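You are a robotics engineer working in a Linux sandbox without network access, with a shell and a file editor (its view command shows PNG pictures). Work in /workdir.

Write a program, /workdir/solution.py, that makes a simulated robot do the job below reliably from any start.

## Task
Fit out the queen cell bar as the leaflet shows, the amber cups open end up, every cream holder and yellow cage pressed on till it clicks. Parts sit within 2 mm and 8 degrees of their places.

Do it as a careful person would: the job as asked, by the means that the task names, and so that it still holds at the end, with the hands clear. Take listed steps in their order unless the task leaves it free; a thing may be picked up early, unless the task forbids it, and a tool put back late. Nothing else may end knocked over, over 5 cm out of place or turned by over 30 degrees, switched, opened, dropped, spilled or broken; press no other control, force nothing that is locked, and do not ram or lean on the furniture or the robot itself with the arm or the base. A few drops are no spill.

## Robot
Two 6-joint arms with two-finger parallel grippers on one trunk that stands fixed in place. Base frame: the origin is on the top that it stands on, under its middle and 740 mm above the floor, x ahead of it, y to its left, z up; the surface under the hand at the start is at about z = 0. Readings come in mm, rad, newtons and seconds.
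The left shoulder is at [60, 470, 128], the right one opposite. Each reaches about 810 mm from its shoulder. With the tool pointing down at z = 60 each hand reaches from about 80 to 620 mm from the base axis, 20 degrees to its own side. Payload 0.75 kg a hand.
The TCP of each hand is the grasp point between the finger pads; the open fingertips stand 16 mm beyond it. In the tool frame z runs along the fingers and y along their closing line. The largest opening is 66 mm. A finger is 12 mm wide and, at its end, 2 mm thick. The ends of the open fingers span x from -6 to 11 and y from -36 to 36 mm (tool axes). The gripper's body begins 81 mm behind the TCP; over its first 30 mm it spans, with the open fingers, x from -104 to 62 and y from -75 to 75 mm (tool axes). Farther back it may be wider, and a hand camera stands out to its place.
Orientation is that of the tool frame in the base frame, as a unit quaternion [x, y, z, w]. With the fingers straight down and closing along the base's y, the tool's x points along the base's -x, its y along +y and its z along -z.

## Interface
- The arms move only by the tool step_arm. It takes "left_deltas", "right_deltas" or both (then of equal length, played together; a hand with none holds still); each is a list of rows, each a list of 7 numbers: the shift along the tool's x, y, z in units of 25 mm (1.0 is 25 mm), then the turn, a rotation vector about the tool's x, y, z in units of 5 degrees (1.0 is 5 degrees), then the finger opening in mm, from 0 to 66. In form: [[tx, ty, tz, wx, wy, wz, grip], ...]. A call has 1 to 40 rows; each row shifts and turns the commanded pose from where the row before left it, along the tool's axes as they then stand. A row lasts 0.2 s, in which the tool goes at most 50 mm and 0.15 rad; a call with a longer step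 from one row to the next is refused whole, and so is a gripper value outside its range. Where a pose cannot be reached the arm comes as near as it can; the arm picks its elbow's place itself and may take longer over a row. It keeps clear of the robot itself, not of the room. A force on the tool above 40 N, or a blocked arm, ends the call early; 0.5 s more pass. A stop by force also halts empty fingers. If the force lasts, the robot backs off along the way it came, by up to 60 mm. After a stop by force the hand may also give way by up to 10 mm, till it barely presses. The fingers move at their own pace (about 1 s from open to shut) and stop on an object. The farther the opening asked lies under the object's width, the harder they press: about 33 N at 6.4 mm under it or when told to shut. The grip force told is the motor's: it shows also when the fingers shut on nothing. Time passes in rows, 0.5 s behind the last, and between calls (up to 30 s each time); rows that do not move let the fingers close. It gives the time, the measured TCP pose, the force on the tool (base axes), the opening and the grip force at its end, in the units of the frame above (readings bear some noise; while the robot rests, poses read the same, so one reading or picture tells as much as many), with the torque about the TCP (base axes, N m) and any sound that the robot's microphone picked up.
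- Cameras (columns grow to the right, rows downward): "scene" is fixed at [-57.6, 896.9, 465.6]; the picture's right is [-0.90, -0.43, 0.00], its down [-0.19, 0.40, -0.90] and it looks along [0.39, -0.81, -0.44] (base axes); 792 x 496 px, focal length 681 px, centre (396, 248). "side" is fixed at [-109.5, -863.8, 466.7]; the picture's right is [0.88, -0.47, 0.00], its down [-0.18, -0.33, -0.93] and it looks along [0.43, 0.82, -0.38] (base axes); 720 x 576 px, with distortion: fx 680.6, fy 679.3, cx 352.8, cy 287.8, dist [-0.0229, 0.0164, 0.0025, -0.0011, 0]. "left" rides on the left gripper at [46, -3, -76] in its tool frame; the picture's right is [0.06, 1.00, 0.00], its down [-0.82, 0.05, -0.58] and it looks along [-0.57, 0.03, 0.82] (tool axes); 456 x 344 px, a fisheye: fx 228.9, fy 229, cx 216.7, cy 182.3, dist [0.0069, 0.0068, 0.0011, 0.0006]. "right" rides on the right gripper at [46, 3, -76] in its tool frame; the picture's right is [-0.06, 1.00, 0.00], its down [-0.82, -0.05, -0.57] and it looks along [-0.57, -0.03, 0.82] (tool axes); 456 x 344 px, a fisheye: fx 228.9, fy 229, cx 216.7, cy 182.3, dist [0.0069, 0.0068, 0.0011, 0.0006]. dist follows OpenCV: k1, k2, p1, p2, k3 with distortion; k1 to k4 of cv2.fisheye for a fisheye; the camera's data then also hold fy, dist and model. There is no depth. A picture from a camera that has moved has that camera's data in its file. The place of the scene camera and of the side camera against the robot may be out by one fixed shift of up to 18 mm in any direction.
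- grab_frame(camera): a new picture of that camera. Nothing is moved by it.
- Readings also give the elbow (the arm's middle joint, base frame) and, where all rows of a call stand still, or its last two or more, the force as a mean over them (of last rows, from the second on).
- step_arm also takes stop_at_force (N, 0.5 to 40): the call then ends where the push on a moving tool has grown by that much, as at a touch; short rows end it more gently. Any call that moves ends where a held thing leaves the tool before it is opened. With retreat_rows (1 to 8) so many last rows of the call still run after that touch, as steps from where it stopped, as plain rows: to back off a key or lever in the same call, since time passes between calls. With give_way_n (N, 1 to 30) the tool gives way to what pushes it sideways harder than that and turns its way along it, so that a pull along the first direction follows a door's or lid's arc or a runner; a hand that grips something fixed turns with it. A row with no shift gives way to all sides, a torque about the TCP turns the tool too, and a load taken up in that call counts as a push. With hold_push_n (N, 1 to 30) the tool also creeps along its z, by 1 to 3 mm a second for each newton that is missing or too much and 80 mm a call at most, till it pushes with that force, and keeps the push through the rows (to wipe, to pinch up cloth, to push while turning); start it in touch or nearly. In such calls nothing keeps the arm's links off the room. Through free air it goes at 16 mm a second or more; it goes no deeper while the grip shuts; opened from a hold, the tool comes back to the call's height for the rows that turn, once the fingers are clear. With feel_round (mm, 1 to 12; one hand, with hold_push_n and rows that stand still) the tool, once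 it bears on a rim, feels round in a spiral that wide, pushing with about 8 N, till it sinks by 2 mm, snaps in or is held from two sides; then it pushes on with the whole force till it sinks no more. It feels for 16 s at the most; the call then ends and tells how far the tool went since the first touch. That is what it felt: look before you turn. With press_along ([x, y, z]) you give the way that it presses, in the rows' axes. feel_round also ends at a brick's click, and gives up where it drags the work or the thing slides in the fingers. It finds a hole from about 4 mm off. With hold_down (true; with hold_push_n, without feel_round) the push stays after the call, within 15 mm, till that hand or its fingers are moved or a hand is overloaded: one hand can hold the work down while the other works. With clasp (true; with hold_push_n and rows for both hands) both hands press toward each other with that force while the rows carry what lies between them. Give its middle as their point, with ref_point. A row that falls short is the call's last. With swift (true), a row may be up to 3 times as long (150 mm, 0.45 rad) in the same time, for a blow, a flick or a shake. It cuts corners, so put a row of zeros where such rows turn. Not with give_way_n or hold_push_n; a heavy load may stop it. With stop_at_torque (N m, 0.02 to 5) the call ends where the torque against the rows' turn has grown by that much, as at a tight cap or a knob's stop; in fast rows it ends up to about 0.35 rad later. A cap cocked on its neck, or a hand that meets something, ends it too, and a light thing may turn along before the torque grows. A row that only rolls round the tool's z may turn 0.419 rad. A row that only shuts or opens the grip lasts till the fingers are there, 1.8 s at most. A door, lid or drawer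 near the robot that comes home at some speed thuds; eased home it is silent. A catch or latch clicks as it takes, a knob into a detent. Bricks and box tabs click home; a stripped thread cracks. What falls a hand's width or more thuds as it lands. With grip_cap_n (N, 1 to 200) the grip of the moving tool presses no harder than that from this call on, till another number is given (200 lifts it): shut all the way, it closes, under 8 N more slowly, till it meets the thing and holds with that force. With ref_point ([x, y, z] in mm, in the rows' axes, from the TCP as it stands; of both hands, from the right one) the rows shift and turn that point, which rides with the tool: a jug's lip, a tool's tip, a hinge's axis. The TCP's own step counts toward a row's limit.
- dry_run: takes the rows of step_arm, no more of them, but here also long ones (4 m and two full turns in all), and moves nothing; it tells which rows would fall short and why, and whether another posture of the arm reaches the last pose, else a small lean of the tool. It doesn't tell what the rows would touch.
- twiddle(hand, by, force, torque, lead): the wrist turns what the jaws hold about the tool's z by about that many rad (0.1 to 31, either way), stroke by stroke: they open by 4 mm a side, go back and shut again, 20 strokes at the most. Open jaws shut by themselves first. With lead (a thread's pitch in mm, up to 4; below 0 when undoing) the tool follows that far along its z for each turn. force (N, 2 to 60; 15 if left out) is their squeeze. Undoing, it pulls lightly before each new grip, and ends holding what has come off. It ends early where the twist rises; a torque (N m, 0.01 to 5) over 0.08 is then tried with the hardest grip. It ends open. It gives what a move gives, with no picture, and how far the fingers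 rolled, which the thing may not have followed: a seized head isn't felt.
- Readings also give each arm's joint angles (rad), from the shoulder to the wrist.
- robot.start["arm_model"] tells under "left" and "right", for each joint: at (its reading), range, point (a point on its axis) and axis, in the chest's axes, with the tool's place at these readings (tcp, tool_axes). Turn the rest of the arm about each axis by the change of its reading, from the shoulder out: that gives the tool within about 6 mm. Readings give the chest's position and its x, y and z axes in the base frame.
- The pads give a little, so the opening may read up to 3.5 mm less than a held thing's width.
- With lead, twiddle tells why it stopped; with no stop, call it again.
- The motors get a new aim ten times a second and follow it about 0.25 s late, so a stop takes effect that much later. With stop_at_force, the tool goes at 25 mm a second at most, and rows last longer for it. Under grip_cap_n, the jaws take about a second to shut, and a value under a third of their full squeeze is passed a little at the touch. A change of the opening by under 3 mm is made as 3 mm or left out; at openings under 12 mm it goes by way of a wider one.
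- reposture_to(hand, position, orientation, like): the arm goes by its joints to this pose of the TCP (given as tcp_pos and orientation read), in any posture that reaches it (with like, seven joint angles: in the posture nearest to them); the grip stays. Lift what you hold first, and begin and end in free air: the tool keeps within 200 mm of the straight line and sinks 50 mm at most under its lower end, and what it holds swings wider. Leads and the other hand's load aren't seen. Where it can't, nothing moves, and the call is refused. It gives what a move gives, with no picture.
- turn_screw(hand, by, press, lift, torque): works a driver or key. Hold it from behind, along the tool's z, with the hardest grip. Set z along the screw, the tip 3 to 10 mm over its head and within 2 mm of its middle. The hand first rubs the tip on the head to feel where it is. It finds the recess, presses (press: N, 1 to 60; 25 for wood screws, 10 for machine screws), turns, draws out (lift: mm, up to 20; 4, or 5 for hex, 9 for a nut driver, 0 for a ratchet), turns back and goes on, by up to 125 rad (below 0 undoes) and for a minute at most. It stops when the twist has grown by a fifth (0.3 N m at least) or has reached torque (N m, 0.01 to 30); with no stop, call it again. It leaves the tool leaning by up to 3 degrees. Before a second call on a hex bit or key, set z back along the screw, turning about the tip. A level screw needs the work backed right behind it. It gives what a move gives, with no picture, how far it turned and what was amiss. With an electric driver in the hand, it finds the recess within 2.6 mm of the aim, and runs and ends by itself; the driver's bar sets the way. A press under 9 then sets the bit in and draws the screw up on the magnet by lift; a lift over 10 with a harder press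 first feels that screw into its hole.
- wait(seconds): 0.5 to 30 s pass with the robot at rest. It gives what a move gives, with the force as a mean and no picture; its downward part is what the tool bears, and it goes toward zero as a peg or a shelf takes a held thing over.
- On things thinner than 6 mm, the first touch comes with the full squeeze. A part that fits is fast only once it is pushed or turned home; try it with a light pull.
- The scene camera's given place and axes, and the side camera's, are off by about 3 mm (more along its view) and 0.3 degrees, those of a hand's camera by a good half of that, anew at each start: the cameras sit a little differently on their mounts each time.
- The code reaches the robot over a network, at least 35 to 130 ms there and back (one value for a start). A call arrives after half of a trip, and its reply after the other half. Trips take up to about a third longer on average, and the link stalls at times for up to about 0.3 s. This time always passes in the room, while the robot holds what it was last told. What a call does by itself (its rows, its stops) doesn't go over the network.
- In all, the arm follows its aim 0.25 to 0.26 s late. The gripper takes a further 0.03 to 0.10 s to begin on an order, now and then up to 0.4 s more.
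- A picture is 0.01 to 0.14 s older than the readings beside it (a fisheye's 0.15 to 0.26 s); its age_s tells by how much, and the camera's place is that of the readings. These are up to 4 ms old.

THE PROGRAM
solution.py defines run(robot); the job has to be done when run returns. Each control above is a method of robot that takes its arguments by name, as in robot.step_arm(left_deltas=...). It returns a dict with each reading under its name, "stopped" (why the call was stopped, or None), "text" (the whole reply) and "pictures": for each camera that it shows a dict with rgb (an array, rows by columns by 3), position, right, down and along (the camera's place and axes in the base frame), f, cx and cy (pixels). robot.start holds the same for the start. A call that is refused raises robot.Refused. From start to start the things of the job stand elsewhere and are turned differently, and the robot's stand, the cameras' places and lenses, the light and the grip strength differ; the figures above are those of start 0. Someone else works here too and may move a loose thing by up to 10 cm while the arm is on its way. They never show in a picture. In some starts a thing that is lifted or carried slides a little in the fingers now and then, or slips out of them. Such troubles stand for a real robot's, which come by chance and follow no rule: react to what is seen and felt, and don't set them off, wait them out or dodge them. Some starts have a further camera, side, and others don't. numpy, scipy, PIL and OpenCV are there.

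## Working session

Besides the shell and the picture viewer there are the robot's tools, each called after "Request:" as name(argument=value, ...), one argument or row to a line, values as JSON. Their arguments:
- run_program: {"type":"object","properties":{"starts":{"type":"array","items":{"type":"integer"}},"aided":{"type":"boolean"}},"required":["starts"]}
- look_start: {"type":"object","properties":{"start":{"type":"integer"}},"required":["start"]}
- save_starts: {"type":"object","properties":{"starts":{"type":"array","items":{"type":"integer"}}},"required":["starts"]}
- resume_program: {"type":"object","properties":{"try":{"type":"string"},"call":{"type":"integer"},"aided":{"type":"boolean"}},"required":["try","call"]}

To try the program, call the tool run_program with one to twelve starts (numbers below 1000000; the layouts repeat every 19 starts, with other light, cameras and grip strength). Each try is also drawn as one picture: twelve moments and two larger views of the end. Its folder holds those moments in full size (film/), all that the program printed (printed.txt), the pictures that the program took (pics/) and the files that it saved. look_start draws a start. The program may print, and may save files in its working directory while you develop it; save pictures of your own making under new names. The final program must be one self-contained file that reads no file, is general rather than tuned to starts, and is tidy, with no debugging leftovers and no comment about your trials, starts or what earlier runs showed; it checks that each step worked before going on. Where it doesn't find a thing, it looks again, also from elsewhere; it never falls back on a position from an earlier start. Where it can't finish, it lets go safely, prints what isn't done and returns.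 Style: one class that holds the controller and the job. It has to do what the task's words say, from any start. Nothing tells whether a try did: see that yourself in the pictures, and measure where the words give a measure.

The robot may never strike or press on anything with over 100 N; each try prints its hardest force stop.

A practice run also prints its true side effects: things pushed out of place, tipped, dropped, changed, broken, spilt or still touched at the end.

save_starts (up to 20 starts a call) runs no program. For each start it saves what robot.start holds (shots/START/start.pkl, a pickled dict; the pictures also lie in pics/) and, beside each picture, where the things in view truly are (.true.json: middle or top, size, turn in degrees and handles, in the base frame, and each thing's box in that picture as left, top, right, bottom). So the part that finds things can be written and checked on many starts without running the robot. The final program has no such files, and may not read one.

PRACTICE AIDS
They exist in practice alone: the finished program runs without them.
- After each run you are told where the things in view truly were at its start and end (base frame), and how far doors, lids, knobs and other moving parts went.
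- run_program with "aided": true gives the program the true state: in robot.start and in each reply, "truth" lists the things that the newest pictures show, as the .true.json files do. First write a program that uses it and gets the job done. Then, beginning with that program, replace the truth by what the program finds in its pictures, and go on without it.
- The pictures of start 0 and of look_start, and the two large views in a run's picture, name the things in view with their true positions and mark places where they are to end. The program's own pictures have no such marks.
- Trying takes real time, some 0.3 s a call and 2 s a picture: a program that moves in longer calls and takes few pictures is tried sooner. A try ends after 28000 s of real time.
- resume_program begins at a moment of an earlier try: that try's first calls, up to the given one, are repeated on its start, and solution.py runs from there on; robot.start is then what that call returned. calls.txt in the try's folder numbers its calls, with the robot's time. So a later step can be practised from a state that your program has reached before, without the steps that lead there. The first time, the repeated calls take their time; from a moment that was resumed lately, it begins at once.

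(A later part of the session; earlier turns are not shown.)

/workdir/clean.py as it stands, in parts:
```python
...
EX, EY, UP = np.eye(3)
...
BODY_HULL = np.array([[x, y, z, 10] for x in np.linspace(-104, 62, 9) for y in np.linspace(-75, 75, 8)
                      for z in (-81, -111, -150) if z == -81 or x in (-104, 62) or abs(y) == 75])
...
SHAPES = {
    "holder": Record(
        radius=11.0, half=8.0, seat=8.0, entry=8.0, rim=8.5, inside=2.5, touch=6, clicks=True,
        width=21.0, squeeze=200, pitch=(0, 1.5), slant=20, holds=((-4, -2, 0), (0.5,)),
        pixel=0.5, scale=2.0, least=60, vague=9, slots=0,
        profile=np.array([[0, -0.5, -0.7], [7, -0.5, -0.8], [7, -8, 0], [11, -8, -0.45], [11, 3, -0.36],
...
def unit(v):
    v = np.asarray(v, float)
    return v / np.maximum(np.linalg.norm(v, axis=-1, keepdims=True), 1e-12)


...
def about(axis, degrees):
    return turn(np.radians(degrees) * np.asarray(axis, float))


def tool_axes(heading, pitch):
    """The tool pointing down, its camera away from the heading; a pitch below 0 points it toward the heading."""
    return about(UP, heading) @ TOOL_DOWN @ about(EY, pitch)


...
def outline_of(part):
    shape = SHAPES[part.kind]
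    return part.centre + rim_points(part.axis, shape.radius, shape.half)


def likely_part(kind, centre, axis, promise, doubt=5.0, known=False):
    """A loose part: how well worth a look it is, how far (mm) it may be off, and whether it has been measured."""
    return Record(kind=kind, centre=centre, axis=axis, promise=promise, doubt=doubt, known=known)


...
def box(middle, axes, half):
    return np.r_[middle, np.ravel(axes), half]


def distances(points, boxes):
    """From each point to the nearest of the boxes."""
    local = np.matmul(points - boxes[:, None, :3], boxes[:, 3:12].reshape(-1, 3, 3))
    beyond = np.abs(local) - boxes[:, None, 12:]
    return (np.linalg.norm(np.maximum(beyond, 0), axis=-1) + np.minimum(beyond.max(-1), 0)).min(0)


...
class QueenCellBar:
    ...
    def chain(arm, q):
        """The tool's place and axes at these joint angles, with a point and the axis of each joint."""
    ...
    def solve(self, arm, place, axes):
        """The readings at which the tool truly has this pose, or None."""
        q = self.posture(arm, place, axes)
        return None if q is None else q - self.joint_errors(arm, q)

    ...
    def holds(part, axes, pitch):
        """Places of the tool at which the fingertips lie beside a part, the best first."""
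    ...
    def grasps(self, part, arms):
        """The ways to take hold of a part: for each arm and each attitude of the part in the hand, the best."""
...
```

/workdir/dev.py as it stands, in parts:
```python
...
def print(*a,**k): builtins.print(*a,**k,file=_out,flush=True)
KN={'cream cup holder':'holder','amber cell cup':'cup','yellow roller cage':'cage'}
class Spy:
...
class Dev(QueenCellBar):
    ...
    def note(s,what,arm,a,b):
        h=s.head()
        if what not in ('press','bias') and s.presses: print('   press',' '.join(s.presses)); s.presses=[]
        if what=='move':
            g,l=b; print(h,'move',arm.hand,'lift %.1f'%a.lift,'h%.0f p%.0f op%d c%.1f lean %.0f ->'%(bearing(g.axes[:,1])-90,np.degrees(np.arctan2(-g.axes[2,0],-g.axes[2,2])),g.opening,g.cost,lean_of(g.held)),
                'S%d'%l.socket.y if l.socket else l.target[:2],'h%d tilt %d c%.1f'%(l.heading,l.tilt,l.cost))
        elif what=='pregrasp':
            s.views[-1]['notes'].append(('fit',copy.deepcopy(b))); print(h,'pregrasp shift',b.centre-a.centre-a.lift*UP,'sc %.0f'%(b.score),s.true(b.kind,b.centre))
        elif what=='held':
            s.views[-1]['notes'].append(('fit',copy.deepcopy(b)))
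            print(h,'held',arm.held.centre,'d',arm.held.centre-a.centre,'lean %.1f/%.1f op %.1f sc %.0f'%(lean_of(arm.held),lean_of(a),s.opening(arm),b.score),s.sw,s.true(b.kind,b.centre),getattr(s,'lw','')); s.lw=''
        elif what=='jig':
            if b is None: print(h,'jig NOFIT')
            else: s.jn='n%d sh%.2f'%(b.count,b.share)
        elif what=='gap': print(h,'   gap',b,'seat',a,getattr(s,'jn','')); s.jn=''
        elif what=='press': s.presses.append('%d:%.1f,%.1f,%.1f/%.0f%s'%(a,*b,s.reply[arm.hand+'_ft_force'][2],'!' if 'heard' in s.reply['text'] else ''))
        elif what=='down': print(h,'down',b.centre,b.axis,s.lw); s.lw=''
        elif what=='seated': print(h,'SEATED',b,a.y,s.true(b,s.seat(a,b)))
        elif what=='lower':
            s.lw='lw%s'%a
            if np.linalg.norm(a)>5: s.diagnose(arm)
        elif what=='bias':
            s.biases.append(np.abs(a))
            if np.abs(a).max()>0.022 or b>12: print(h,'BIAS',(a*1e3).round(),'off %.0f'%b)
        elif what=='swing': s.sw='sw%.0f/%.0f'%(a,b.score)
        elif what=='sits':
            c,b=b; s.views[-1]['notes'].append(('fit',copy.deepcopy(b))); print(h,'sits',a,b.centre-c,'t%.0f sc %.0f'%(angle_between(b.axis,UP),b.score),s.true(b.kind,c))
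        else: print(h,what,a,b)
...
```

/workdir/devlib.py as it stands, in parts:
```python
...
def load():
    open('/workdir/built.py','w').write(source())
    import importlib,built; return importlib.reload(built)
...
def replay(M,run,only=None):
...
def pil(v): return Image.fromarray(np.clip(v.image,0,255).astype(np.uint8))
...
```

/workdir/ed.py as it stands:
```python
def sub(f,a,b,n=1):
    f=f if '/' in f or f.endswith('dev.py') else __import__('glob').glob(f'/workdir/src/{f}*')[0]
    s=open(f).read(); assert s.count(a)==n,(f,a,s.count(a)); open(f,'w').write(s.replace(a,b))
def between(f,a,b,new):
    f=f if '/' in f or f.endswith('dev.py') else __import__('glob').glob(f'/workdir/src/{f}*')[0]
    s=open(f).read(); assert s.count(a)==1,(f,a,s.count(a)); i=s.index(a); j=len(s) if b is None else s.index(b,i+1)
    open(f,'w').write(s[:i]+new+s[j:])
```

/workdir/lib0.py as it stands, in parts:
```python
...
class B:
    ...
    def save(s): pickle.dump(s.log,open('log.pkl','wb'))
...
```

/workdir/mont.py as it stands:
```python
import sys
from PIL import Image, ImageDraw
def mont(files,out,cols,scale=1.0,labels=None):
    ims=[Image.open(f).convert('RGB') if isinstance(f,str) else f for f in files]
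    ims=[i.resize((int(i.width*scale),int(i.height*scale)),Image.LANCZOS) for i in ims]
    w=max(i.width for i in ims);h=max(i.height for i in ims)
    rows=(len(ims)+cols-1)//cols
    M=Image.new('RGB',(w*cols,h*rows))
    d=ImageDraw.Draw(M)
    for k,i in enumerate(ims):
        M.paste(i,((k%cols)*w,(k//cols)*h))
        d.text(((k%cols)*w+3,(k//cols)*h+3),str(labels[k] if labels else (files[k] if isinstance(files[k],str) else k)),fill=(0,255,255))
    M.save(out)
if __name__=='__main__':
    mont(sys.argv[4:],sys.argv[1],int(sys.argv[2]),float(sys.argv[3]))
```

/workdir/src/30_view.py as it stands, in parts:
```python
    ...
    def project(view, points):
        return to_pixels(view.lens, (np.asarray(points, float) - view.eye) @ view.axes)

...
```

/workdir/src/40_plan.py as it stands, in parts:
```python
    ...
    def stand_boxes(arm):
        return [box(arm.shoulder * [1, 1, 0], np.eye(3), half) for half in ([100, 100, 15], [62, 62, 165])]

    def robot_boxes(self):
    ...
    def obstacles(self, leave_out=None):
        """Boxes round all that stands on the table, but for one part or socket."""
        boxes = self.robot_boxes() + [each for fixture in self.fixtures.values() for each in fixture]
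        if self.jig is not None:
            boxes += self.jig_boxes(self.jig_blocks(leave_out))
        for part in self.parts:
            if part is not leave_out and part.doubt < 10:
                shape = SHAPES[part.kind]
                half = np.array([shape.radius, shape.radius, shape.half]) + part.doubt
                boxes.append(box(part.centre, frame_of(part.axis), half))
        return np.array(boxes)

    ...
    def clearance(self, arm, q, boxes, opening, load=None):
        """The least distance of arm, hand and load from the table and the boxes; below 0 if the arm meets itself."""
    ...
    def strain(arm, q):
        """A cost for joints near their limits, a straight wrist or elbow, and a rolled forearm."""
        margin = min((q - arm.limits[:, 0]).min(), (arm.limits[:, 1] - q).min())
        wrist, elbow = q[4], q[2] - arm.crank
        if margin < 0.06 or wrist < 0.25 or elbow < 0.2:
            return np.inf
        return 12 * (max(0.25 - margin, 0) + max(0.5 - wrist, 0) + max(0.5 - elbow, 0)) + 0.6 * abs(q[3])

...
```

View /workdir/runs/033_start52/film.png

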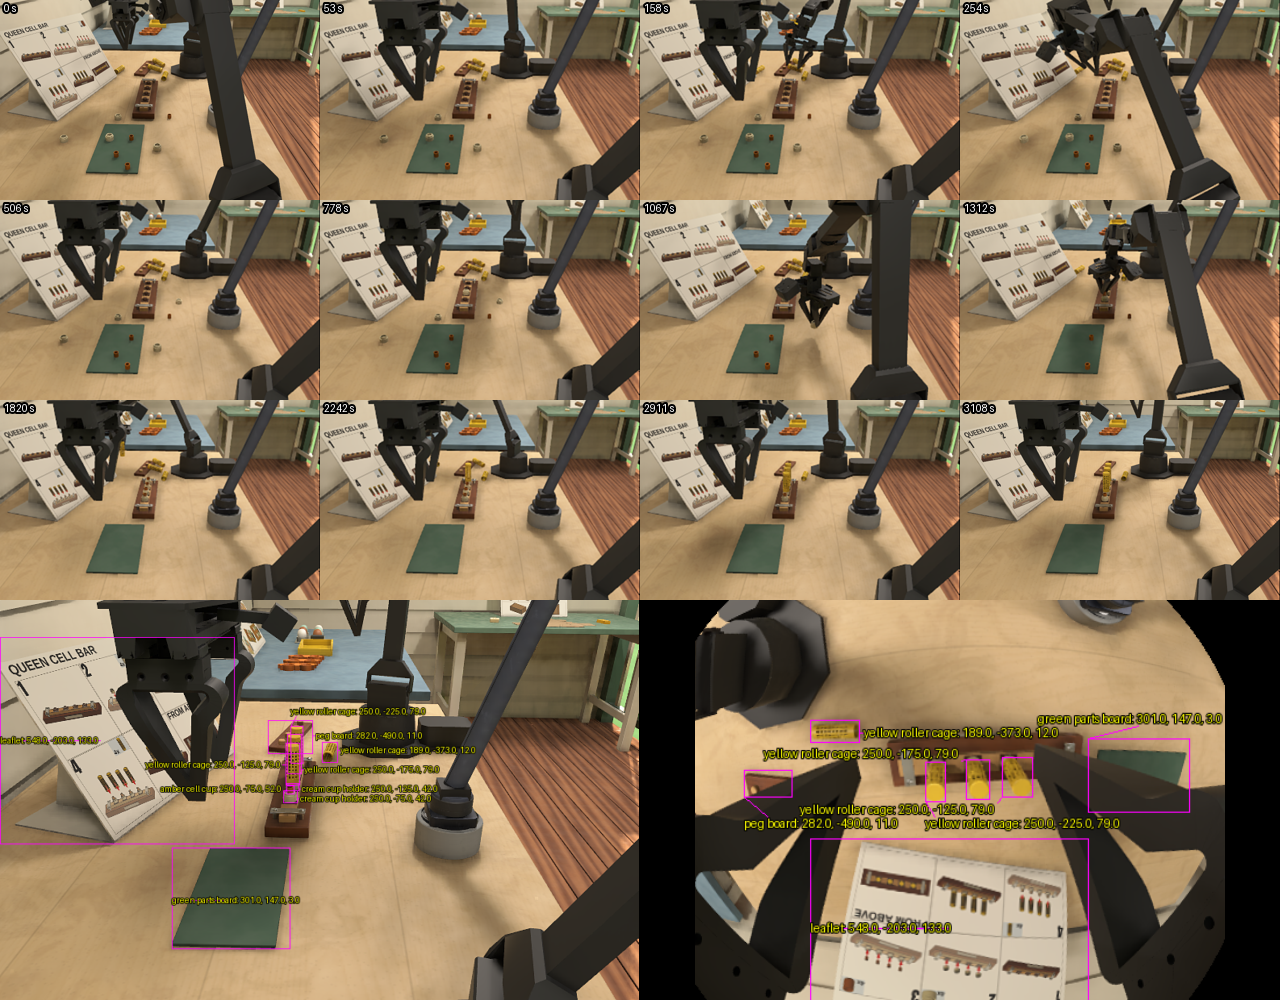

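```bash
cd /workdir && cat > t50.py <<'E'
from devlib import *
import itertools,collections
M=load()
J,V,L=replay(M,'033_start52',only=[360])
J.fixtures=L['fixtures']
for s,st in zip(J.sockets,L['views'][360]['stacks']): s.stack=st
for a in J.arms.values(): print(a.hand,a.shoulder,a.upper,a.fore,a.tool,a.crank,a.limits.T, np.degrees(a.calibration[:6]))
print(J.jig)
p=M.likely_part('cage',np.array([191,-375.6,11.7]),M.about(M.UP,-97)@M.EX,1.0,1.0,True); J.parts=[p]
boxes=J.obstacles(p); shape=M.SHAPES['cage']
for arm in J.arms.values():
  for heading in (-97,83):
    for pitch in (-70,-55,-45,-30,-15,0,15,25,35,45,55):
        axes=M.tool_axes(heading,pitch); out=[]
        for place in J.holds(p,axes,pitch)[:7]:
            q=J.solve(arm,place,axes)
            if q is None: out.append('--'); continue
            out.append('%.0f/%.0f'%(J.strain(arm,q),J.clearance(arm,q,boxes,30)))
        print(arm.hand,heading,pitch,out,q)
print(len(J.grasps(p,list(J.arms.values()))))
E
python3 t50.py; ls runs | grep -E "start(14|33|52|71)$"
```

```text
left [ 60.19 469.99 128.  ] 305.864776237948 299.9786880185491 199.74068188691555 0.19591540953199843 [[-3.05 -1.82  0.03 -3.05 -1.83 -3.05]
 [ 3.05  1.22  3.11  3.05  2.2   3.05]] [ 0.55  0.88 -0.91 -1.81  0.44 -0.29]
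right [  60.01 -470.01  128.  ] 305.947202031648 299.910976117846 199.746589459606 0.1960579254943351 [[-3.05 -1.82  0.03 -3.05 -1.83 -3.05]
 [ 3.05  1.22  3.11  3.05  2.2   3.05]] [ 1.61  0.64 -0.17 -4.81 -0.84 -2.94]
[ 251.27 -152.4    -0.  ]
left -97 -70 ['--', '--', '--', '--', '--', '--', '--'] None
left -97 -55 ['--', '--', '--', '--', '--', '--', '--'] None
left -97 -45 ['--', '--', '--', '--', '--', '--', '--'] None
left -97 -30 ['--', '--', '--', '--', '--', '--', '--'] None
left -97 -15 ['--', '--', '--', '--', '--', '--', '--'] None
left -97 0 ['--', '--', '--', '--', '--', '--', '--'] None
left -97 15 ['--', '--', '--', '--', '--', '--', '--'] None
left -97 25 ['--', '--', '--', '--', '--', '--', '--'] None
left -97 35 ['--', '--', '--', '--', '--', '--', '--'] None
left -97 45 ['--', '--', '--', '--', '--', '--', '--'] None
left -97 55 ['--', '--', '--', '--', '--', '--', '--'] None
left 83 -70 ['--', '--', '--', '--', '--', '--', '--'] None
left 83 -55 ['--', '--', '--', '--', '--', '--', '--'] None
left 83 -45 ['--', '--', '--', '--', '--', '--', '--'] None
left 83 -30 ['--', '--', '--', '--', '--', '--', '--'] None
left 83 -15 ['--', '--', '--', '--', '--', '--', '--'] None
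left 83 0 ['--', '--', '--', '--', '--', '--', '--'] None
left 83 15 ['--', '--', '--', '--', '--', '--', '--'] None
left 83 25 ['--', '--', '--', '--', '--', '--', '--'] None
left 83 35 ['--', '--', '--', '--', '--', '--', '--'] None
left 83 45 ['--', '--', '--', '--', '--', '--', '--'] None
left 83 55 ['--', '--', '--', '--', '--', '--', '--'] None
right -97 -70 ['inf/-22', 'inf/-22', 'inf/-22', 'inf/-22', 'inf/-22', 'inf/-22', 'inf/-22'] [ 1.08  0.56  2.06 -0.23  1.72  3.03]
right -97 -55 ['2/-16', '2/-18', '2/-13', '2/-17', '2/-15', '2/-17', '2/-16'] [ 1.06  0.37  2.17 -0.21  1.54  2.99]
right -97 -45 ['2/-12', '2/-15', '2/-10', '2/-13', '2/-12', '2/-2', '2/-13'] [ 1.03  0.24  2.26 -0.19  1.41  2.96]
right -97 -30 ['1/-19', '1/-11', '0/-23', '1/-3', '1/-2', '0/-24', '1/-10'] [ 0.96  0.04  2.39 -0.16  1.21  2.88]
right -97 -15 ['0/-26', '0/-25', '0/-27', '0/-24', '0/-23', '0/-28', '0/-20'] [ 0.86 -0.15  2.53 -0.08  1.    2.74]
right -97 0 ['0/-29', '0/-28', '0/-31', '0/-27', '0/-26', '0/-32', '0/-25'] [ 0.69 -0.32  2.67  0.08  0.8   2.47]
right -97 15 ['0/-33', '0/-32', '0/-32', '0/-32', '0/-31', '0/-33', '0/-30'] [ 0.43 -0.44  2.79  0.44  0.69  1.93]
right -97 25 ['1/-32', '1/-32', '1/-32', '1/-33', '1/-32', '1/-32', '0/-33'] [ 0.19 -0.45  2.85  0.76  0.71  1.44]
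right -97 35 ['1/-33', '1/-33', '1/-32', '1/-33', '1/-33', '1/-33', '1/-33'] [-0.07 -0.38  2.9   1.01  0.81  0.97]
right -97 45 ['1/-33', '1/-32', '1/-32', '1/-33', '1/-32', '1/-33', '2/-33'] [-0.31 -0.21  2.93  1.14  0.94  0.58]
right -97 55 ['1/-32', '1/-33', '1/-32', '1/-33', '1/-32', '1/-33', '1/-33'] [-0.5   0.02  2.92  1.19  1.05  0.26]
right 83 -70 ['inf/-33', 'inf/-33', 'inf/-32', 'inf/-33', 'inf/-32', 'inf/-32', 'inf/-32'] [-0.67  0.37  2.87  1.17  1.19  3.1 ]
right 83 -55 ['1/-33', '1/-32', '1/-33', '1/-32', '1/-33', '1/-33', '2/-32'] [-0.48 -0.01  2.92  1.19  1.06 -2.85]
right 83 -45 ['1/-33', '1/-32', '1/-32', '1/-32', '1/-33', '1/-33', '2/-32'] [-0.28 -0.24  2.93  1.15  0.95 -2.53]
right 83 -30 ['1/-33', '1/-32', '1/-32', '1/-31', '1/-30', '1/-33', '1/-29'] [ 0.09 -0.44  2.87  0.89  0.75 -1.9 ]
right 83 -15 ['0/-27', '0/-26', '0/-29', '0/-26', '0/-24', '0/-30', '0/-24'] [ 0.45 -0.43  2.78  0.43  0.68 -1.18]
right 83 0 ['0/-24', '0/-23', '0/-25', '0/-20', '0/-10', '0/-26', '0/-2'] [ 0.71 -0.3   2.65  0.08  0.8  -0.66]
right 83 15 ['0/-8', '0/-4', '0/-18', '0/-11', '0/-12', '0/-23', '0/-13'] [ 0.87 -0.13  2.51 -0.08  1.   -0.39]
right 83 25 ['0/-11', '0/-12', '0/-11', '0/-13', '0/-12', '0/-9', '0/-11'] [ 0.94 -0.    2.42 -0.13  1.13 -0.29]
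right 83 35 ['0/-13', '0/-13', '0/-15', '0/-13', '0/-18', '0/-16', '0/-16'] [ 1.    0.13  2.33 -0.17  1.27 -0.22]
right 83 45 ['0/-15', '0/-17', '0/-18', '0/-18', '0/-17', '0/-13', '0/-18'] [ 1.03  0.26  2.24 -0.19  1.4  -0.18]
right 83 55 ['0/-32', '0/-32', '0/-32', '0/-32', '0/-32', '0/-32', '0/-32'] [ 1.06  0.39  2.16 -0.21  1.53 -0.14]
0
021_start14
025_start14
026_start14
033_start52
```

```bash
cd /workdir && for r in 021 025 026; do echo == $r; grep -n -A9 "cage \[ *1[89][0-9]\.[0-9]* *-37" runs/${r}_start14/out.txt | cut -c1-190 | head -40; done; ls runs/033_start52/ runs/033_start52/film
```

```text
== 021
== 025
== 026
207:# [903 v180] t=1442 cage [ 192. -375.   10.] 0.60
208-[910 v182] ident right [ 191.7 -375.6   11.7] tilt 90 az -97 sc 3623 lead 628 T[ 189 -373   12] t90 d[ 2.7 -2.6 -0.3]
209-[910 v182] move right lift 0.2 h83 p-15 op37 c4.6 lean 105 -> [ 102. -264.] h-20 tilt 90 c4.7
210-[913 v183] pregrasp shift [0.  1.5 0. ] sc 2212 T[ 189 -373   12] t90 d[ 2.8 -1.2 -0.3]
211-[926 v184] held [11.2 -0.  11.4] d [ 0.  -0.  -0.7] lean 104.8/104.8 op 21.5 sc 1909 sw0/1909 T[ 187 -375   51] t90 d[ 2.5 -0.4  0.3] lw[0.2 0.8 0. ]
212-[929 v185] held [11.4  0.1 11.3] d [ 0.1  0.1 -0.1] lean 102.3/104.8 op 21.5 sc 1318 sw2/1318 T[ 100 -262   62] t90 d[ 3.4 -2.1  0.8] 
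213-[933 v185] down [ 101.2 -264.3   11.5] [-0.9  0.3 -0. ] lw[ 0.8  0.3 -0.8]
214-
215-# [935 v185] t=1500 cage [ 101.2 -264.3   11.5] 1.00
216-[941 v187] ident right [ 100.3 -266.3   11.3] tilt 89 az 160 sc 3159 lead 425 T[  98 -265   12] t90 d[ 2.3 -1.3 -0.7]
runs/033_start52/:
calls.txt
film
film.png
log.pkl
out.txt
pics
printed.txt
solution.py

runs/033_start52/film:
00_0s.png
01_53s.png
02_158s.png
03_254s.png
04_506s.png
05_778s.png
06_1067s.png
07_1312s.png
08_1820s.png
09_2242s.png
10_2911s.png
11_3108s.png
```

```bash
cd /workdir && cat > t51.py <<'E'
from devlib import *
M=load()
J,V,L=replay(M,'033_start52',only=list(range(348,361)))
ims=[]
for i in range(348,361):
    v=V[i]
    if v.arm.hand!='right': continue
    im=pil(v).resize((912,688),Image.BICUBIC); d=ImageDraw.Draw(im)
    for b in J.stand_boxes(v.arm):
        c=[b[:3]+b[3:12].reshape(3,3)@(np.array(s)*b[12:]) for s in [(x,y,z) for x in(-1,1) for y in (-1,1) for z in (0,1)]]
        for a in range(8):
            for e in (1,2,4):
                if not a&e:
                    P=J.project(v,np.linspace(c[a],c[a|e],12))*2; d.line([tuple(p) for p in P],fill=(0,255,0))
    d.text((5,5),str(i)); ims.append(im)
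print(len(ims))
W=Image.new('RGB',(912*2,688*2))
for k,j in enumerate((0,3,-2,-1)): W.paste(ims[j],(912*(k%2),688*(k//2)))
W.resize((1368,1032)).save('v_stand.png')
E
python3 t51.py
```

```text
8
```

View /workdir/v_stand.png

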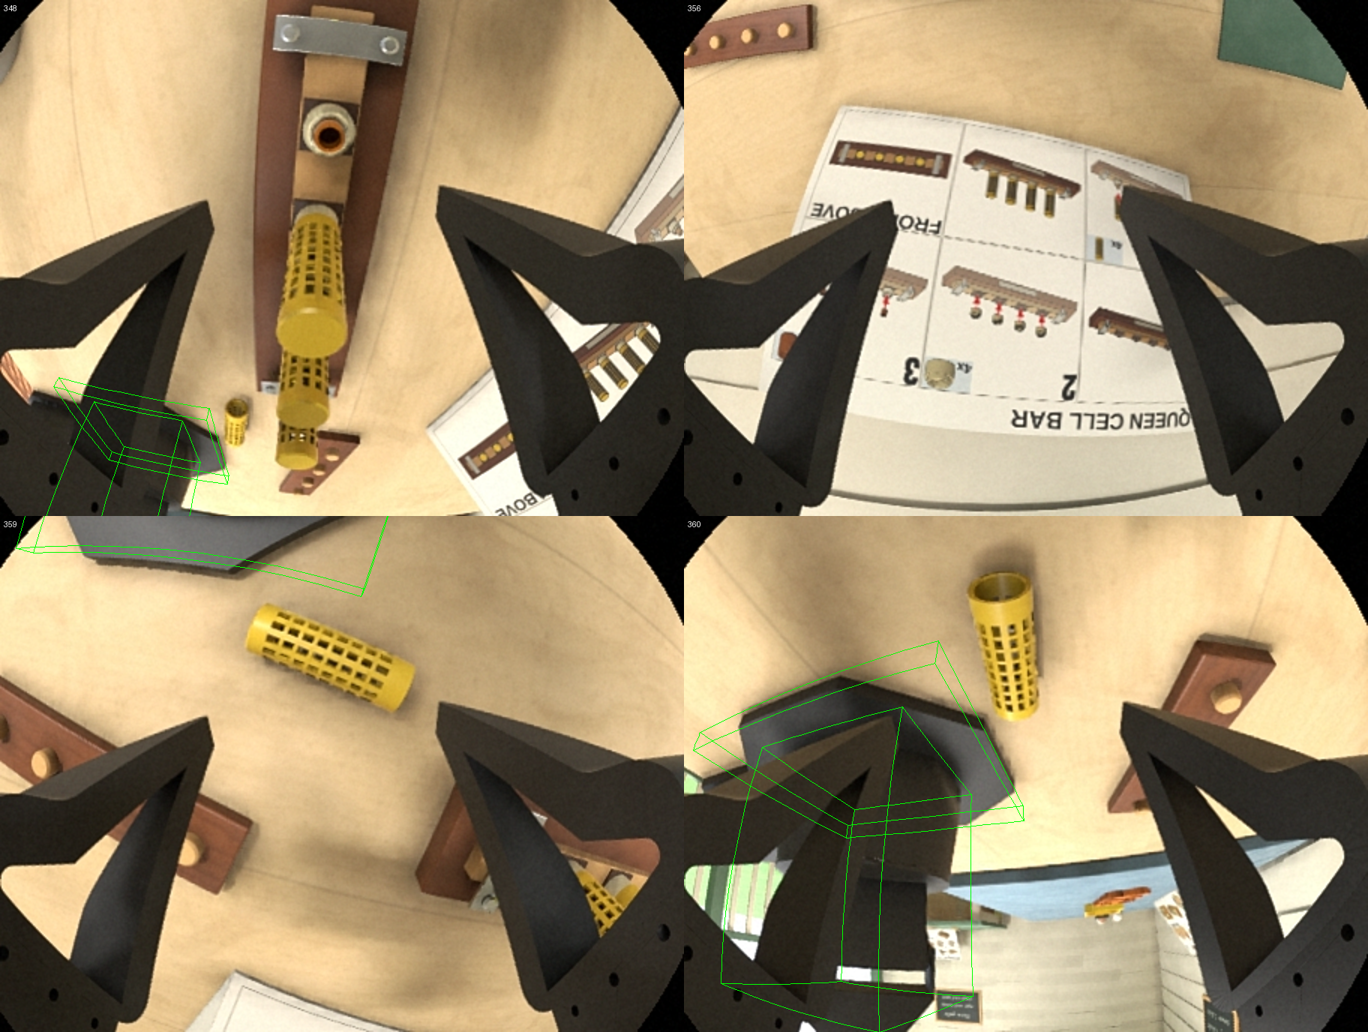

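```bash
cd /workdir && grep -n "BIAS\|cannot be lined\|fell short\|out of reach" -B2 runs/03[123]_start*/out.txt | grep -v press | cut -c1-200 | head -90
```

```text
runs/032_start39/out.txt-56-
runs/032_start39/out.txt-57-# [313 v68] t=580 holder [375. -54.  10.] 0.55
runs/032_start39/out.txt:58:[314 v68] BIAS [  0.  -9.  22.  -2. -15.  -1.] off 5
--
runs/032_start40/out.txt-77-# [442 v90] t=809 holder [128.1  87.5   8. ] 1.00
runs/032_start40/out.txt-78-[448 v92] ident left [127.9  88.7   7.7] tilt 0 az 114 sc 501 lead 231 T[120  91   8] t0 d[ 7.9 -2.3 -0.3]
runs/032_start40/out.txt:79:[450 v92] BIAS [ -6.  -4.  30.  -0. -24.   4.] off 6
--
runs/032_start40/out.txt-91-[499 v99] sits True [-0.5 -0.1 -0.5] t2 sc 510 T[ 200 -225   42] t0 d[ 8.8 -1.5  0.2]
runs/032_start40/out.txt-92-[499 v99] SEATED holder -75.0 T[ 200 -225   42] t0 d[ 9.3 -1.2 -0.3]
runs/032_start40/out.txt:93:[518 v104] BIAS [ -3. -14.  27.   2. -14.   1.] off 3
--
runs/032_start40/out.txt-171-# [852 v163] t=1549 cup [155.9  61.2   6.5] 1.00
runs/032_start40/out.txt-172-[858 v165] ident left [157.3  61.1   7.1] tilt 1 az -142 sc 672 lead 294 T[149  63   7] t0 d[ 8.3 -1.9  0.1]
runs/032_start40/out.txt:173:[860 v165] BIAS [ -1.  18. -23.  -1.   6.   4.] off 5
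--
runs/032_start40/out.txt-285-[1272 v234] ident right [ 311.  -604.6   11.3] tilt 90 az -63 sc 3136 lead 595 T[ 299 -600   12] t90 d[12.  -4.6 -0.7]
runs/032_start40/out.txt-286-[1272 v234] move right lift -0.5 h-63 p-25 op37 c2.2 lean -65 -> [ 318. -615.] h-120 tilt 0 c3.8
runs/032_start40/out.txt:287:[1274 v234] BIAS [ -7.  11. -22.  -3.  14.  -7.] off 5
--
runs/032_start40/out.txt-308-[1346 v245] sits True [-0.9  0.1  1.4] t2 sc 997 T[200 -75  79] t0 d[ 9.4 -0.8 -0.3]
runs/032_start40/out.txt-309-[1346 v245] SEATED cage 75.0 T[200 -75  79] t0 d[ 9.  -1.2  0. ]
runs/032_start40/out.txt:310:[1348 v245] BIAS [-18.   2.  -7.  -2.  10. -24.] off 6
--
runs/032_start41/out.txt-93-
runs/032_start41/out.txt-94-# [488 v102] t=873 cup [324.  69.  10.] 0.41
runs/032_start41/out.txt:95:[489 v102] BIAS [ -3.  14. -25.   1.   9.   3.] off 3
--
runs/032_start43/out.txt-78-[403 v82] sits True [-0.6  0.2 -0.5] t1 sc 653 T[ 250 -175   42] t1 d[-2.   1.5 -0.2]
runs/032_start43/out.txt-79-[403 v82] SEATED holder -75.0 T[ 250 -175   42] t1 d[-1.8  1.2 -0.3]
runs/032_start43/out.txt:80:[412 v84] BIAS [ -1.  14. -24.  -2.  11.  -0.] off 1
runs/032_start43/out.txt:81:[415 v85] BIAS [  0.  14. -24.   2.  11.   6.] off 2
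--
runs/032_start43/out.txt-123-[575 v114] pregrasp shift [0.8 0.3 0. ] sc 438 T[313 288  12] t0 d[-2.1  1.   1. ]
runs/032_start43/out.txt-124-[581 v115] held [-3.2 -0.2 17.9] d [-1.9 -0.2 -0.1] lean 24.8/24.8 op 11.4 sc 298 sw3/302 T[311 287  37] t0 d[-2.6  1.6 -1.2] lw[ 0.1  0.2 -0.6]
runs/032_start43/out.txt:125:[583 v115] BIAS [  1.  14. -25.   4.  11.  -7.] off 3
--
runs/032_start43/out.txt-138-[610 v121] pregrasp shift [0.8 1.4 0. ] sc 434 T[310 238  12] t0 d[-2.1  1.3  1.3]
runs/032_start43/out.txt-139-[622 v122] held [-1.1 -0.2 17.4] d [-0.3 -0.2 -0.1] lean 25.1/25.1 op 11.2 sc 314 sw3/316 T[309 237  37] t1 d[-2.1  1.7  0.3] lw[-0.2  0.3  0.1]
runs/032_start43/out.txt:140:[624 v122] BIAS [  4.  30. -30.   2.  24. -10.] off 7
--
runs/032_start45/out.txt-30-[254 v58] ident right [241.6  89.3  13.3] tilt 1 az 114 sc 1002 lead 248 T[239  89  13] t0 d[2.6 0.3 0.3]
runs/032_start45/out.txt-31-[254 v58] move right lift 0.3 h-140 p-0 op37 c3.9 lean 0 -> S25 h-180 tilt 0 c0.4
runs/032_start45/out.txt:32:[255 v58] BIAS [ -2.  15. -30.   2.  18.  -5.] off 2
--
runs/032_start45/out.txt-62-# [356 v70] t=606 holder [157.1 -49.5   8. ] 1.00
runs/032_start45/out.txt-63-[362 v72] ident left [158.5 -50.6   8.1] tilt 6 az -148 sc 575 lead 129 T[156 -50   8] t0 d[ 2.5 -0.6  0.1]
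runs/032_start45/out.txt:64:[363 v72] BIAS [-23. -10.  11.   2.   2. -15.] off 6
--
runs/032_start45/out.txt-94-[468 v87] sits True [-0.4  0.2 -0.8] t8 sc 616 T[ 301 -175   43] t7 d[ 1.5  0.1 -1.5]
runs/032_start45/out.txt-95-[468 v87] SEATED holder -75.0 T[ 301 -175   43] t7 d[ 1.8 -0.1 -1.3]
runs/032_start45/out.txt:96:[471 v87] BIAS [-23.   1.  -8.   4.   4. -16.] off 3
runs/032_start45/out.txt:97:[487 v92] BIAS [-22.  -9.   6.  -1.   1. -25.] off 5
--
runs/032_start45/out.txt-146-[724 v122] sits False [-0.  -0.3  2.2] t36 sc 394 T[ 299 -125   53] t33 d[ 4.5  0.9 -0.2]
runs/032_start45/out.txt:147:[725 v122] BIAS [  5. -20.  26.  -2. -16.   3.] off 7
--
runs/032_start45/out.txt-187-[850 v143] sits True [0.6 0.3 1.8] t1 sc 329 T[ 300 -175   52] t3 d[ 2.2 -0.  -0.4]
runs/032_start45/out.txt-188-[853 v144] sits True [0.3 0.1 1.4] t6 sc 359 T[ 300 -125   52] t0 d[ 2.1 -0.  -0.9]
runs/032_start45/out.txt:189:[854 v144] BIAS [  2.   7. -23.   4.  17.   7.] off 1
runs/032_start45/out.txt-190-[856 v145] sits True [ 0.  -0.2  0.1] t5 sc 402 T[300 -75  52] t0 d[ 2.1  0.1 -0.8]
runs/032_start45/out.txt:191:[857 v145] BIAS [  2.   8. -23.   4.  15.   7.] off 2
runs/032_start45/out.txt-192-[859 v146] sits True [-0.4  0.3 -0.7] t4 sc 382 T[300 -25  51] t0 d[2.  0.  0.2]
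runs/032_start45/out.txt:193:[878 v151] BIAS [-22. -11.   9.  -2.  -2. -23.] off 5
--
runs/032_start45/out.txt-313-[1328 v218] sits True [-0.7  0.1  1. ] t1 sc 954 T[300 -25  79] t0 d[ 2.8 -0.3  0.2]
runs/032_start45/out.txt-314-[1328 v218] SEATED cage 75.0 T[300 -25  79] t0 d[ 2.7 -0.1  0. ]
runs/032_start45/out.txt:315:[1329 v218] BIAS [-25.  -7.  -1.   7.  -2. -24.] off 2
--
runs/032_start47/out.txt-142-[688 v125] pregrasp shift [ 0.7 -0.6  0. ] sc 431 T[170 275  12] t0 d[-0.6  3.6  1.6]
runs/032_start47/out.txt-143-[697 v126] held [ 1.2 -0.2 17.2] d [ 0.7 -0.2  0.9] lean 15.1/15.1 op 10.9 sc 237 sw2/242 T[170 273  40] t1 d[-0.6  3.2  1.5] lw[ 0.  -0.1  1.2]
runs/032_start47/out.txt:144:[699 v126] BIAS [  5.  -2.  22.  -1. -21.  -3.] off 4
--
runs/032_start47/out.txt-151-[755 v129] sits True [-0.7 -0.2  1.4] t10 sc 273 T[ 150 -125   51] t0 d[6.6 4.  0.1]
runs/032_start47/out.txt-152-[755 v129] SEATED cup -75.0 T[ 150 -125   51] t0 d[6.6 3.9 0.5]
runs/032_start47/out.txt:153:[756 v129] BIAS [  1. -10.  28.  -1. -20.   2.] off 3
runs/032_start47/out.txt-154-[758 v130] sits True [0.4 0.3 1.2] t4 sc 464 T[ 150 -125   51] t0 d[8.1 2.6 0.8]
runs/032_start47/out.txt:155:[759 v130] BIAS [  1. -10.  28.  -1.  -9.   1.] off 1
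--
runs/032_start47/out.txt-177-
runs/032_start47/out.txt-178-# [871 v155] t=1402 cage [291.8 -48.1  34. ] 1.00
runs/032_start47/out.txt:179:[872 v155] BIAS [ -2.  -4.  30.   3. -22.  -3.] off 6
--
runs/032_start47/out.txt-269-[1208 v207] ident right [ 333.9 -495.6   14.5] tilt 90 az -167 sc 2756 lead 631 T[ 322 -503   12] t90 d[11.9  7.4  2.5]
runs/032_start47/out.txt-270-[1208 v207] move right lift 2.7 h13 p45 op37 c6.2 lean 45 -> [ 318. -534.] h-20 tilt 0 c3.7
runs/032_start47/out.txt:271:[1209 v207] BIAS [  1.   7.   3.  30. -12. -27.] off 5
--
runs/032_start48/out.txt-1-[43 v11] survey ['white', 'green', 'brown'] ho48,84(0.52) ho135,288(0.40) ho231,423(0.35) ca321,-423(0.30) cu261,390(0.30) ca360,-336(0.28) ca327,-240(0.27) ca168,-156(0.27)
runs/032_start48/out.txt-2-[85 v24] cal right [-0.   0.  -0.3  0.7  0.5 -3.5] [-0.1 -0.3  0.6 -0.8] [ 0.6  1.2 -0.1] [-0.2 -0.1  0. ] [ 1  6  3  4  4  1  6  5  4 16  4] [197.    1.    0.2]
runs/032_start48/out.txt:3:[122 v35] BIAS [-10.   8.  -1.  15.   6. -23.] off 2
```

```bash
cd /workdir && for r in 026_start14 027_start* 028_start* 029_start* 030_start* 031_start*; do f=$(ls runs/$r/solution.py 2>/dev/null | head -1); [ -n "$f" ] && echo "$r $(grep -A8 -E 'def (robot|stand)_boxes' $f | grep -E 'box\(' | tr -s ' ' | tr '\n' ' ' | md5sum | cut -c1-6)"; done; grep -A10 "def robot_boxes" runs/026_start14/solution.py; grep -A3 "^BODY_HULL" runs/026_start14/solution.py; grep -A16 "def clearance" runs/026_start14/solution.py; grep -h "DIAG" runs/0[23]*/out.txt | cut -c1-420 | head -30
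```

```text
026_start14 d4c90a
027_start* d4c90a
028_start* 03c401
029_start* 03c401
030_start* 03c401
031_start* 03c401
    def robot_boxes(self):
        """Boxes round the robot's middle post and the stands of its arms."""
        post = [box([0, 0, 0], np.eye(3), [48, 48, 55]), box([0, 0, 70], np.eye(3), [33, 33, 60]),
                box([-75, 0, 330], about(EY, -20), [22, 22, 220])]
        return post + [box(arm.shoulder * [1, 1, 0], np.eye(3), half) for arm in self.arms.values()
                       for half in ([100, 100, 15], [62, 62, 165])]

    def jig_boxes(self, blocks, margin=0.0):
        origin, axes = self.jig_frame(self.jig)
        return [box(origin + axes @ [0, y, top / 2], axes, np.array([half_x, half_y, top / 2]) + margin)
                for y, half_x, half_y, _, top in blocks]
BODY_HULL = np.array([[x, y, z, 10] for x in np.linspace(-104, 62, 9) for y in np.linspace(-75, 75, 8)
                      for z in (-81, -111, -150) if z == -81 or x in (-104, 62) or abs(y) == 75])
FINGERTIP, TIP_HALF_WIDTH = np.array([2.5, 0.0, 17.0]), 8.0
PITCHES = (-55, -45, -30, -15, 0, 15, 25, 35)
    def clearance(self, arm, q, boxes, opening, load=None):
        """The least distance of the arm, its hand and its load from the table and the boxes; none if it meets itself."""
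        place, axes, joints, _ = self.chain(arm, q + self.joint_errors(arm, q))
        hull = hand_hull(opening)
        if load:
            hull = np.r_[hull, np.insert(outline_of(load), 3, 1.0, axis=1)]
        hand = place + hull[:, :3] @ axes.T
        shoulder, elbow, wrist = joints[1], joints[2], joints[4]
        points = np.r_[hand, np.linspace(elbow, wrist, 9), np.linspace(wrist, place - 150 * axes[:, 2], 3)]
        radii = np.r_[hull[:, 3], np.full(12, 45.0)]
        room = np.minimum(points[:, 2], distances(points, boxes)) - radii
        links = np.array([box((a + b) / 2, frame_of(b - a), [20, 20, np.linalg.norm(b - a) / 2 - 30])
                          for a, b in ((shoulder, elbow), (elbow, wrist))])
        return room.min() if distances(hand[hull[:, 2] > -120], links).min() > 0 else -50.0

    def strain(self, arm, q):
        """A cost for joints near their limits, a straight wrist or elbow, and a rolled forearm."""
DIAG lw[-3.7 -1.6 -8.6] force [-2.3, -2.2, 2.9] [-0.01, 0.12, 0.02] q [0.401, 0.103, 0.0, 2.642, 1.011, 1.314, -2.791] cmd [0.397, 0.192, 2.635, 1.036, 1.278, -2.875] bias [-0.009, 0.03, -0.001, 0.023, -0.03, -0.03]
DIAG every row is in reach
DIAG lw[ -1.5  -7.7 -18. ] force [-1.0, 5.4, 22.8] [0.38, 0.08, 0.05] q [1.37, -0.342, 0.0, 2.44, 0.002, 0.99, -1.777] cmd [1.35, -0.28, 2.508, 0.004, 0.918, -1.781] bias [-0.015, 0.03, 0.03, 0.003, -0.03, -0.008]
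DIAG every row is in reach
DIAG lw[-1.4 -2.9 -4.6] force [-7.5, -3.5, 30.2] [-0.04, 0.25, -0.01] q [0.737, 0.185, 0.0, 2.051, 0.145, 0.977, -1.758] cmd [0.733, 0.22, 2.06, 0.126, 0.961, -1.746] bias [0.0, 0.03, 0.013, -0.018, -0.017, 0.007]
DIAG every row is in reach
DIAG lw[0.3 2.  6.7] force [1.6, 6.0, -0.6] [0.15, 0.05, 0.03] q [1.047, 0.646, 0.0, 1.559, -0.595, 1.852, 2.635] cmd [1.038, 0.631, 1.554, -0.6, 1.859, 2.632] bias [-0.013, 0.019, 0.0, -0.003, 0.006, 0.001]
DIAG every row is in reach
DIAG lw[-0.8  3.4 -4.7] force [-3.0, 6.2, 9.9] [-0.16, 0.01, -0.02] q [1.026, 0.864, 0.0, 0.948, 0.124, 0.97, -0.466] cmd [1.031, 0.876, 0.951, 0.116, 0.978, -0.467] bias [0.001, 0.028, 0.007, -0.006, 0.007, 0.003]
DIAG every row is in reach
DIAG lw[-1.1  0.5 -7.4] force [-4.6, 4.9, 18.8] [-0.02, -0.05, -0.02] q [0.782, 0.745, 0.0, 0.951, -0.005, 1.419, -2.122] cmd [0.786, 0.776, 0.963, -0.003, 1.419, -2.114] bias [0.0, 0.03, 0.021, 0.0, -0.003, 0.003]
DIAG every row is in reach
```

```bash
cd /workdir && cat > t52.py <<'E'
from devlib import *
import itertools,collections,json
M=load()
KN={'cream cup holder':'holder','amber cell cup':'cup','yellow roller cage':'cage'}
rng=np.random.default_rng(1); n=0; bad=[]; costs=[]
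N=int(sys.argv[1]); t0=time.time()
for st in range(39,58):
    run=glob.glob(f'/workdir/runs/03[23]_start{st}')[0].split('/')[-1]
    J,V,L=replay(M,run,only=[]); J.fixtures=L['fixtures']
    for a in J.arms.values(): a.q=a.home
    for s in J.sockets: s.stack=list(M.KINDS)
    T=[t for t in L['start']['truth'] if KN.get(t['name'])=='cage']
    for t in T:
        for k in range(N):
            c=np.array(t['centre'],float); c[2]=11.5
            yaw=t.get('turn',t.get('yaw',0))
            if k: 
                c[:2]+=M.unit(rng.normal(size=2))*rng.uniform(40,100); yaw=rng.uniform(0,360)
            p=M.likely_part('cage',c,M.about(M.UP,yaw)@M.EX,1.0,1.0,True); J.parts=[p]
            B=np.array([b for b in J.obstacles(p) if b[12:].max()<900]); o=M.outline_of(p)
            sq=[M.box(a.shoulder*[1,1,0],np.eye(3),[100,100,15]) for a in J.arms.values()]
            if k and M.distances(o,np.r_[B,sq]).min()<8: continue
            if c[1]<-640: continue
            g=J.grasps(p,list(J.arms.values())); n+=1
            costs.append(min([x.cost for x in g]+[99]))
            if not g: bad.append((st,k,c[:2].round().tolist(),round(yaw)))
print(n,len(bad),bad,np.percentile(costs,[50,75,90,97]),time.time()-t0)
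E
python3 - <<'E'
import pickle
L=pickle.load(open('/workdir/runs/033_start52/log.pkl','rb')); print([t for t in L['start']['truth'] if 'cage' in t['name']][2])
E
```

```text
{'name': 'yellow roller cage', 'centre': [189.0, -373.0, 12.0], 'size': [23.0, 23.0, 68.0], 'yaw': -97.0, 'tilt': 90, 'foot_top_z': [0.0, 23.0]}
```

```bash
cd /workdir && python3 t52.py 14
```

```text
623 3 [(52, 8, [191.0, -400.0], 272), (52, 0, [189.0, -373.0], -97), (55, 11, [87.0, -328.0], 193)] [1.31 1.77 2.75 7.1 ] 162.66206121444702
```

```bash
cd /workdir && python3 - <<'E'
from ed import sub
sub('40_','''        return [box(arm.shoulder * [1, 1, 0], np.eye(3), half) for half in ([100, 100, 15], [62, 62, 165])]
''','''        """Boxes that make up the eight-sided foot and column of an arm."""
        return [box(arm.shoulder * [1, 1, 0], about(UP, yaw), [radius, radius * np.tan(np.pi / 8), top])
                for radius, top in ((102, 15), (62, 165)) for yaw in (0, 45, 90, 135)]
''')
E
python3 t51.py && cat > t53.py <<'E'
from devlib import *
M=load()
J,V,L=replay(M,'033_start52',only=[])
a=J.arms['right']
sq=np.array([M.box(a.shoulder*[1,1,0],np.eye(3),h) for h in ([100,100,15],[62,62,165])])
for q in ([0.401,0.103,2.642,1.011,1.314,-2.791],[1.37,-0.342,2.44,0.002,0.99,-1.777],[0.87,-0.13,2.51,-0.08,1.,-0.39]):
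    p,ax=J.chain(a,np.array(q))[:2]; P=p+M.BODY_HULL[:,:3]@ax.T
    print(p-a.shoulder,M.distances(P,sq).min(),M.distances(P,np.array(J.stand_boxes(a))).min())
E
python3 t53.py; python3 t50.py | grep "^right\|^[0-9]"; grep -l "lw\[-3.7 -1.6 -8.6\]" runs/*/out.txt
```

```text
8
[ 56.67 201.84 -70.69] 20.056708523712125 23.239783249794815
[ 44.63 220.93 -47.66] 79.33311571553656 79.50366412782347
[ 126.58  129.2  -105.5 ] 41.3699005907277 51.264427973918075
right [  60.01 -470.01  128.  ] 305.947202031648 299.910976117846 199.746589459606 0.1960579254943351 [[-3.05 -1.82  0.03 -3.05 -1.83 -3.05]
right -97 -70 ['inf/-22', 'inf/-22', 'inf/-22', 'inf/-22', 'inf/-22', 'inf/-22', 'inf/-22'] [ 1.08  0.56  2.06 -0.23  1.72  3.03]
right -97 -55 ['2/-16', '2/-18', '2/-13', '2/-17', '2/-15', '2/-17', '2/-16'] [ 1.06  0.37  2.17 -0.21  1.54  2.99]
right -97 -45 ['2/-12', '2/-15', '2/-10', '2/-13', '2/-12', '2/-2', '2/-13'] [ 1.03  0.24  2.26 -0.19  1.41  2.96]
right -97 -30 ['1/1', '1/1', '0/-7', '1/-1', '1/-2', '0/-13', '1/-10'] [ 0.96  0.04  2.39 -0.16  1.21  2.88]
right -97 -15 ['0/-19', '0/-20', '0/-27', '0/-14', '0/-6', '0/-28', '0/1'] [ 0.86 -0.15  2.53 -0.08  1.    2.74]
right -97 0 ['0/-26', '0/-28', '0/-28', '0/-27', '0/-20', '0/-28', '0/-19'] [ 0.69 -0.32  2.67  0.08  0.8   2.47]
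right -97 15 ['0/-28', '0/-29', '0/-28', '0/-29', '0/-29', '0/-28', '0/-29'] [ 0.43 -0.44  2.79  0.44  0.69  1.93]
right -97 25 ['1/-29', '1/-29', '1/-28', '1/-29', '1/-29', '1/-29', '0/-28'] [ 0.19 -0.45  2.85  0.76  0.71  1.44]
right -97 35 ['1/-28', '1/-29', '1/-29', '1/-29', '1/-29', '1/-28', '1/-28'] [-0.07 -0.38  2.9   1.01  0.81  0.97]
right -97 45 ['1/-29', '1/-29', '1/-29', '1/-29', '1/-28', '1/-28', '2/-29'] [-0.31 -0.21  2.93  1.14  0.94  0.58]
right -97 55 ['1/-32', '1/-32', '1/-32', '1/-32', '1/-32', '1/-32', '1/-32'] [-0.5   0.02  2.92  1.19  1.05  0.26]
right 83 -70 ['inf/-28', 'inf/-28', 'inf/-29', 'inf/-29', 'inf/-29', 'inf/-29', 'inf/-29'] [-0.67  0.37  2.87  1.17  1.19  3.1 ]
right 83 -55 ['1/-29', '1/-29', '1/-29', '1/-29', '1/-29', '1/-28', '2/-29'] [-0.48 -0.01  2.92  1.19  1.06 -2.85]
right 83 -45 ['1/-29', '1/-29', '1/-28', '1/-29', '1/-28', '1/-29', '2/-28'] [-0.28 -0.24  2.93  1.15  0.95 -2.53]
right 83 -30 ['1/-29', '1/-28', '1/-28', '1/-29', '1/-28', '1/-29', '1/-29'] [ 0.09 -0.44  2.87  0.89  0.75 -1.9 ]
right 83 -15 ['0/-27', '0/-24', '0/-29', '0/-24', '0/-18', '0/-29', '0/-18'] [ 0.45 -0.43  2.78  0.43  0.68 -1.18]
right 83 0 ['0/-12', '0/-6', '0/-20', '0/1', '0/3', '0/-17', '0/-1'] [ 0.71 -0.3   2.65  0.08  0.8  -0.66]
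right 83 15 ['0/3', '0/-4', '0/2', '0/-11', '0/-12', '0/-5', '0/-13'] [ 0.87 -0.13  2.51 -0.08  1.   -0.39]
right 83 25 ['0/-11', '0/-12', '0/-11', '0/-13', '0/-12', '0/-9', '0/-11'] [ 0.94 -0.    2.42 -0.13  1.13 -0.29]
right 83 35 ['0/-13', '0/-13', '0/-15', '0/-13', '0/-18', '0/-16', '0/-16'] [ 1.    0.13  2.33 -0.17  1.27 -0.22]
right 83 45 ['0/-15', '0/-17', '0/-18', '0/-18', '0/-17', '0/-13', '0/-18'] [ 1.03  0.26  2.24 -0.19  1.4  -0.18]
right 83 55 ['0/-32', '0/-32', '0/-32', '0/-32', '0/-32', '0/-32', '0/-32'] [ 1.06  0.39  2.16 -0.21  1.53 -0.14]
4
runs/026_start15/out.txt
```

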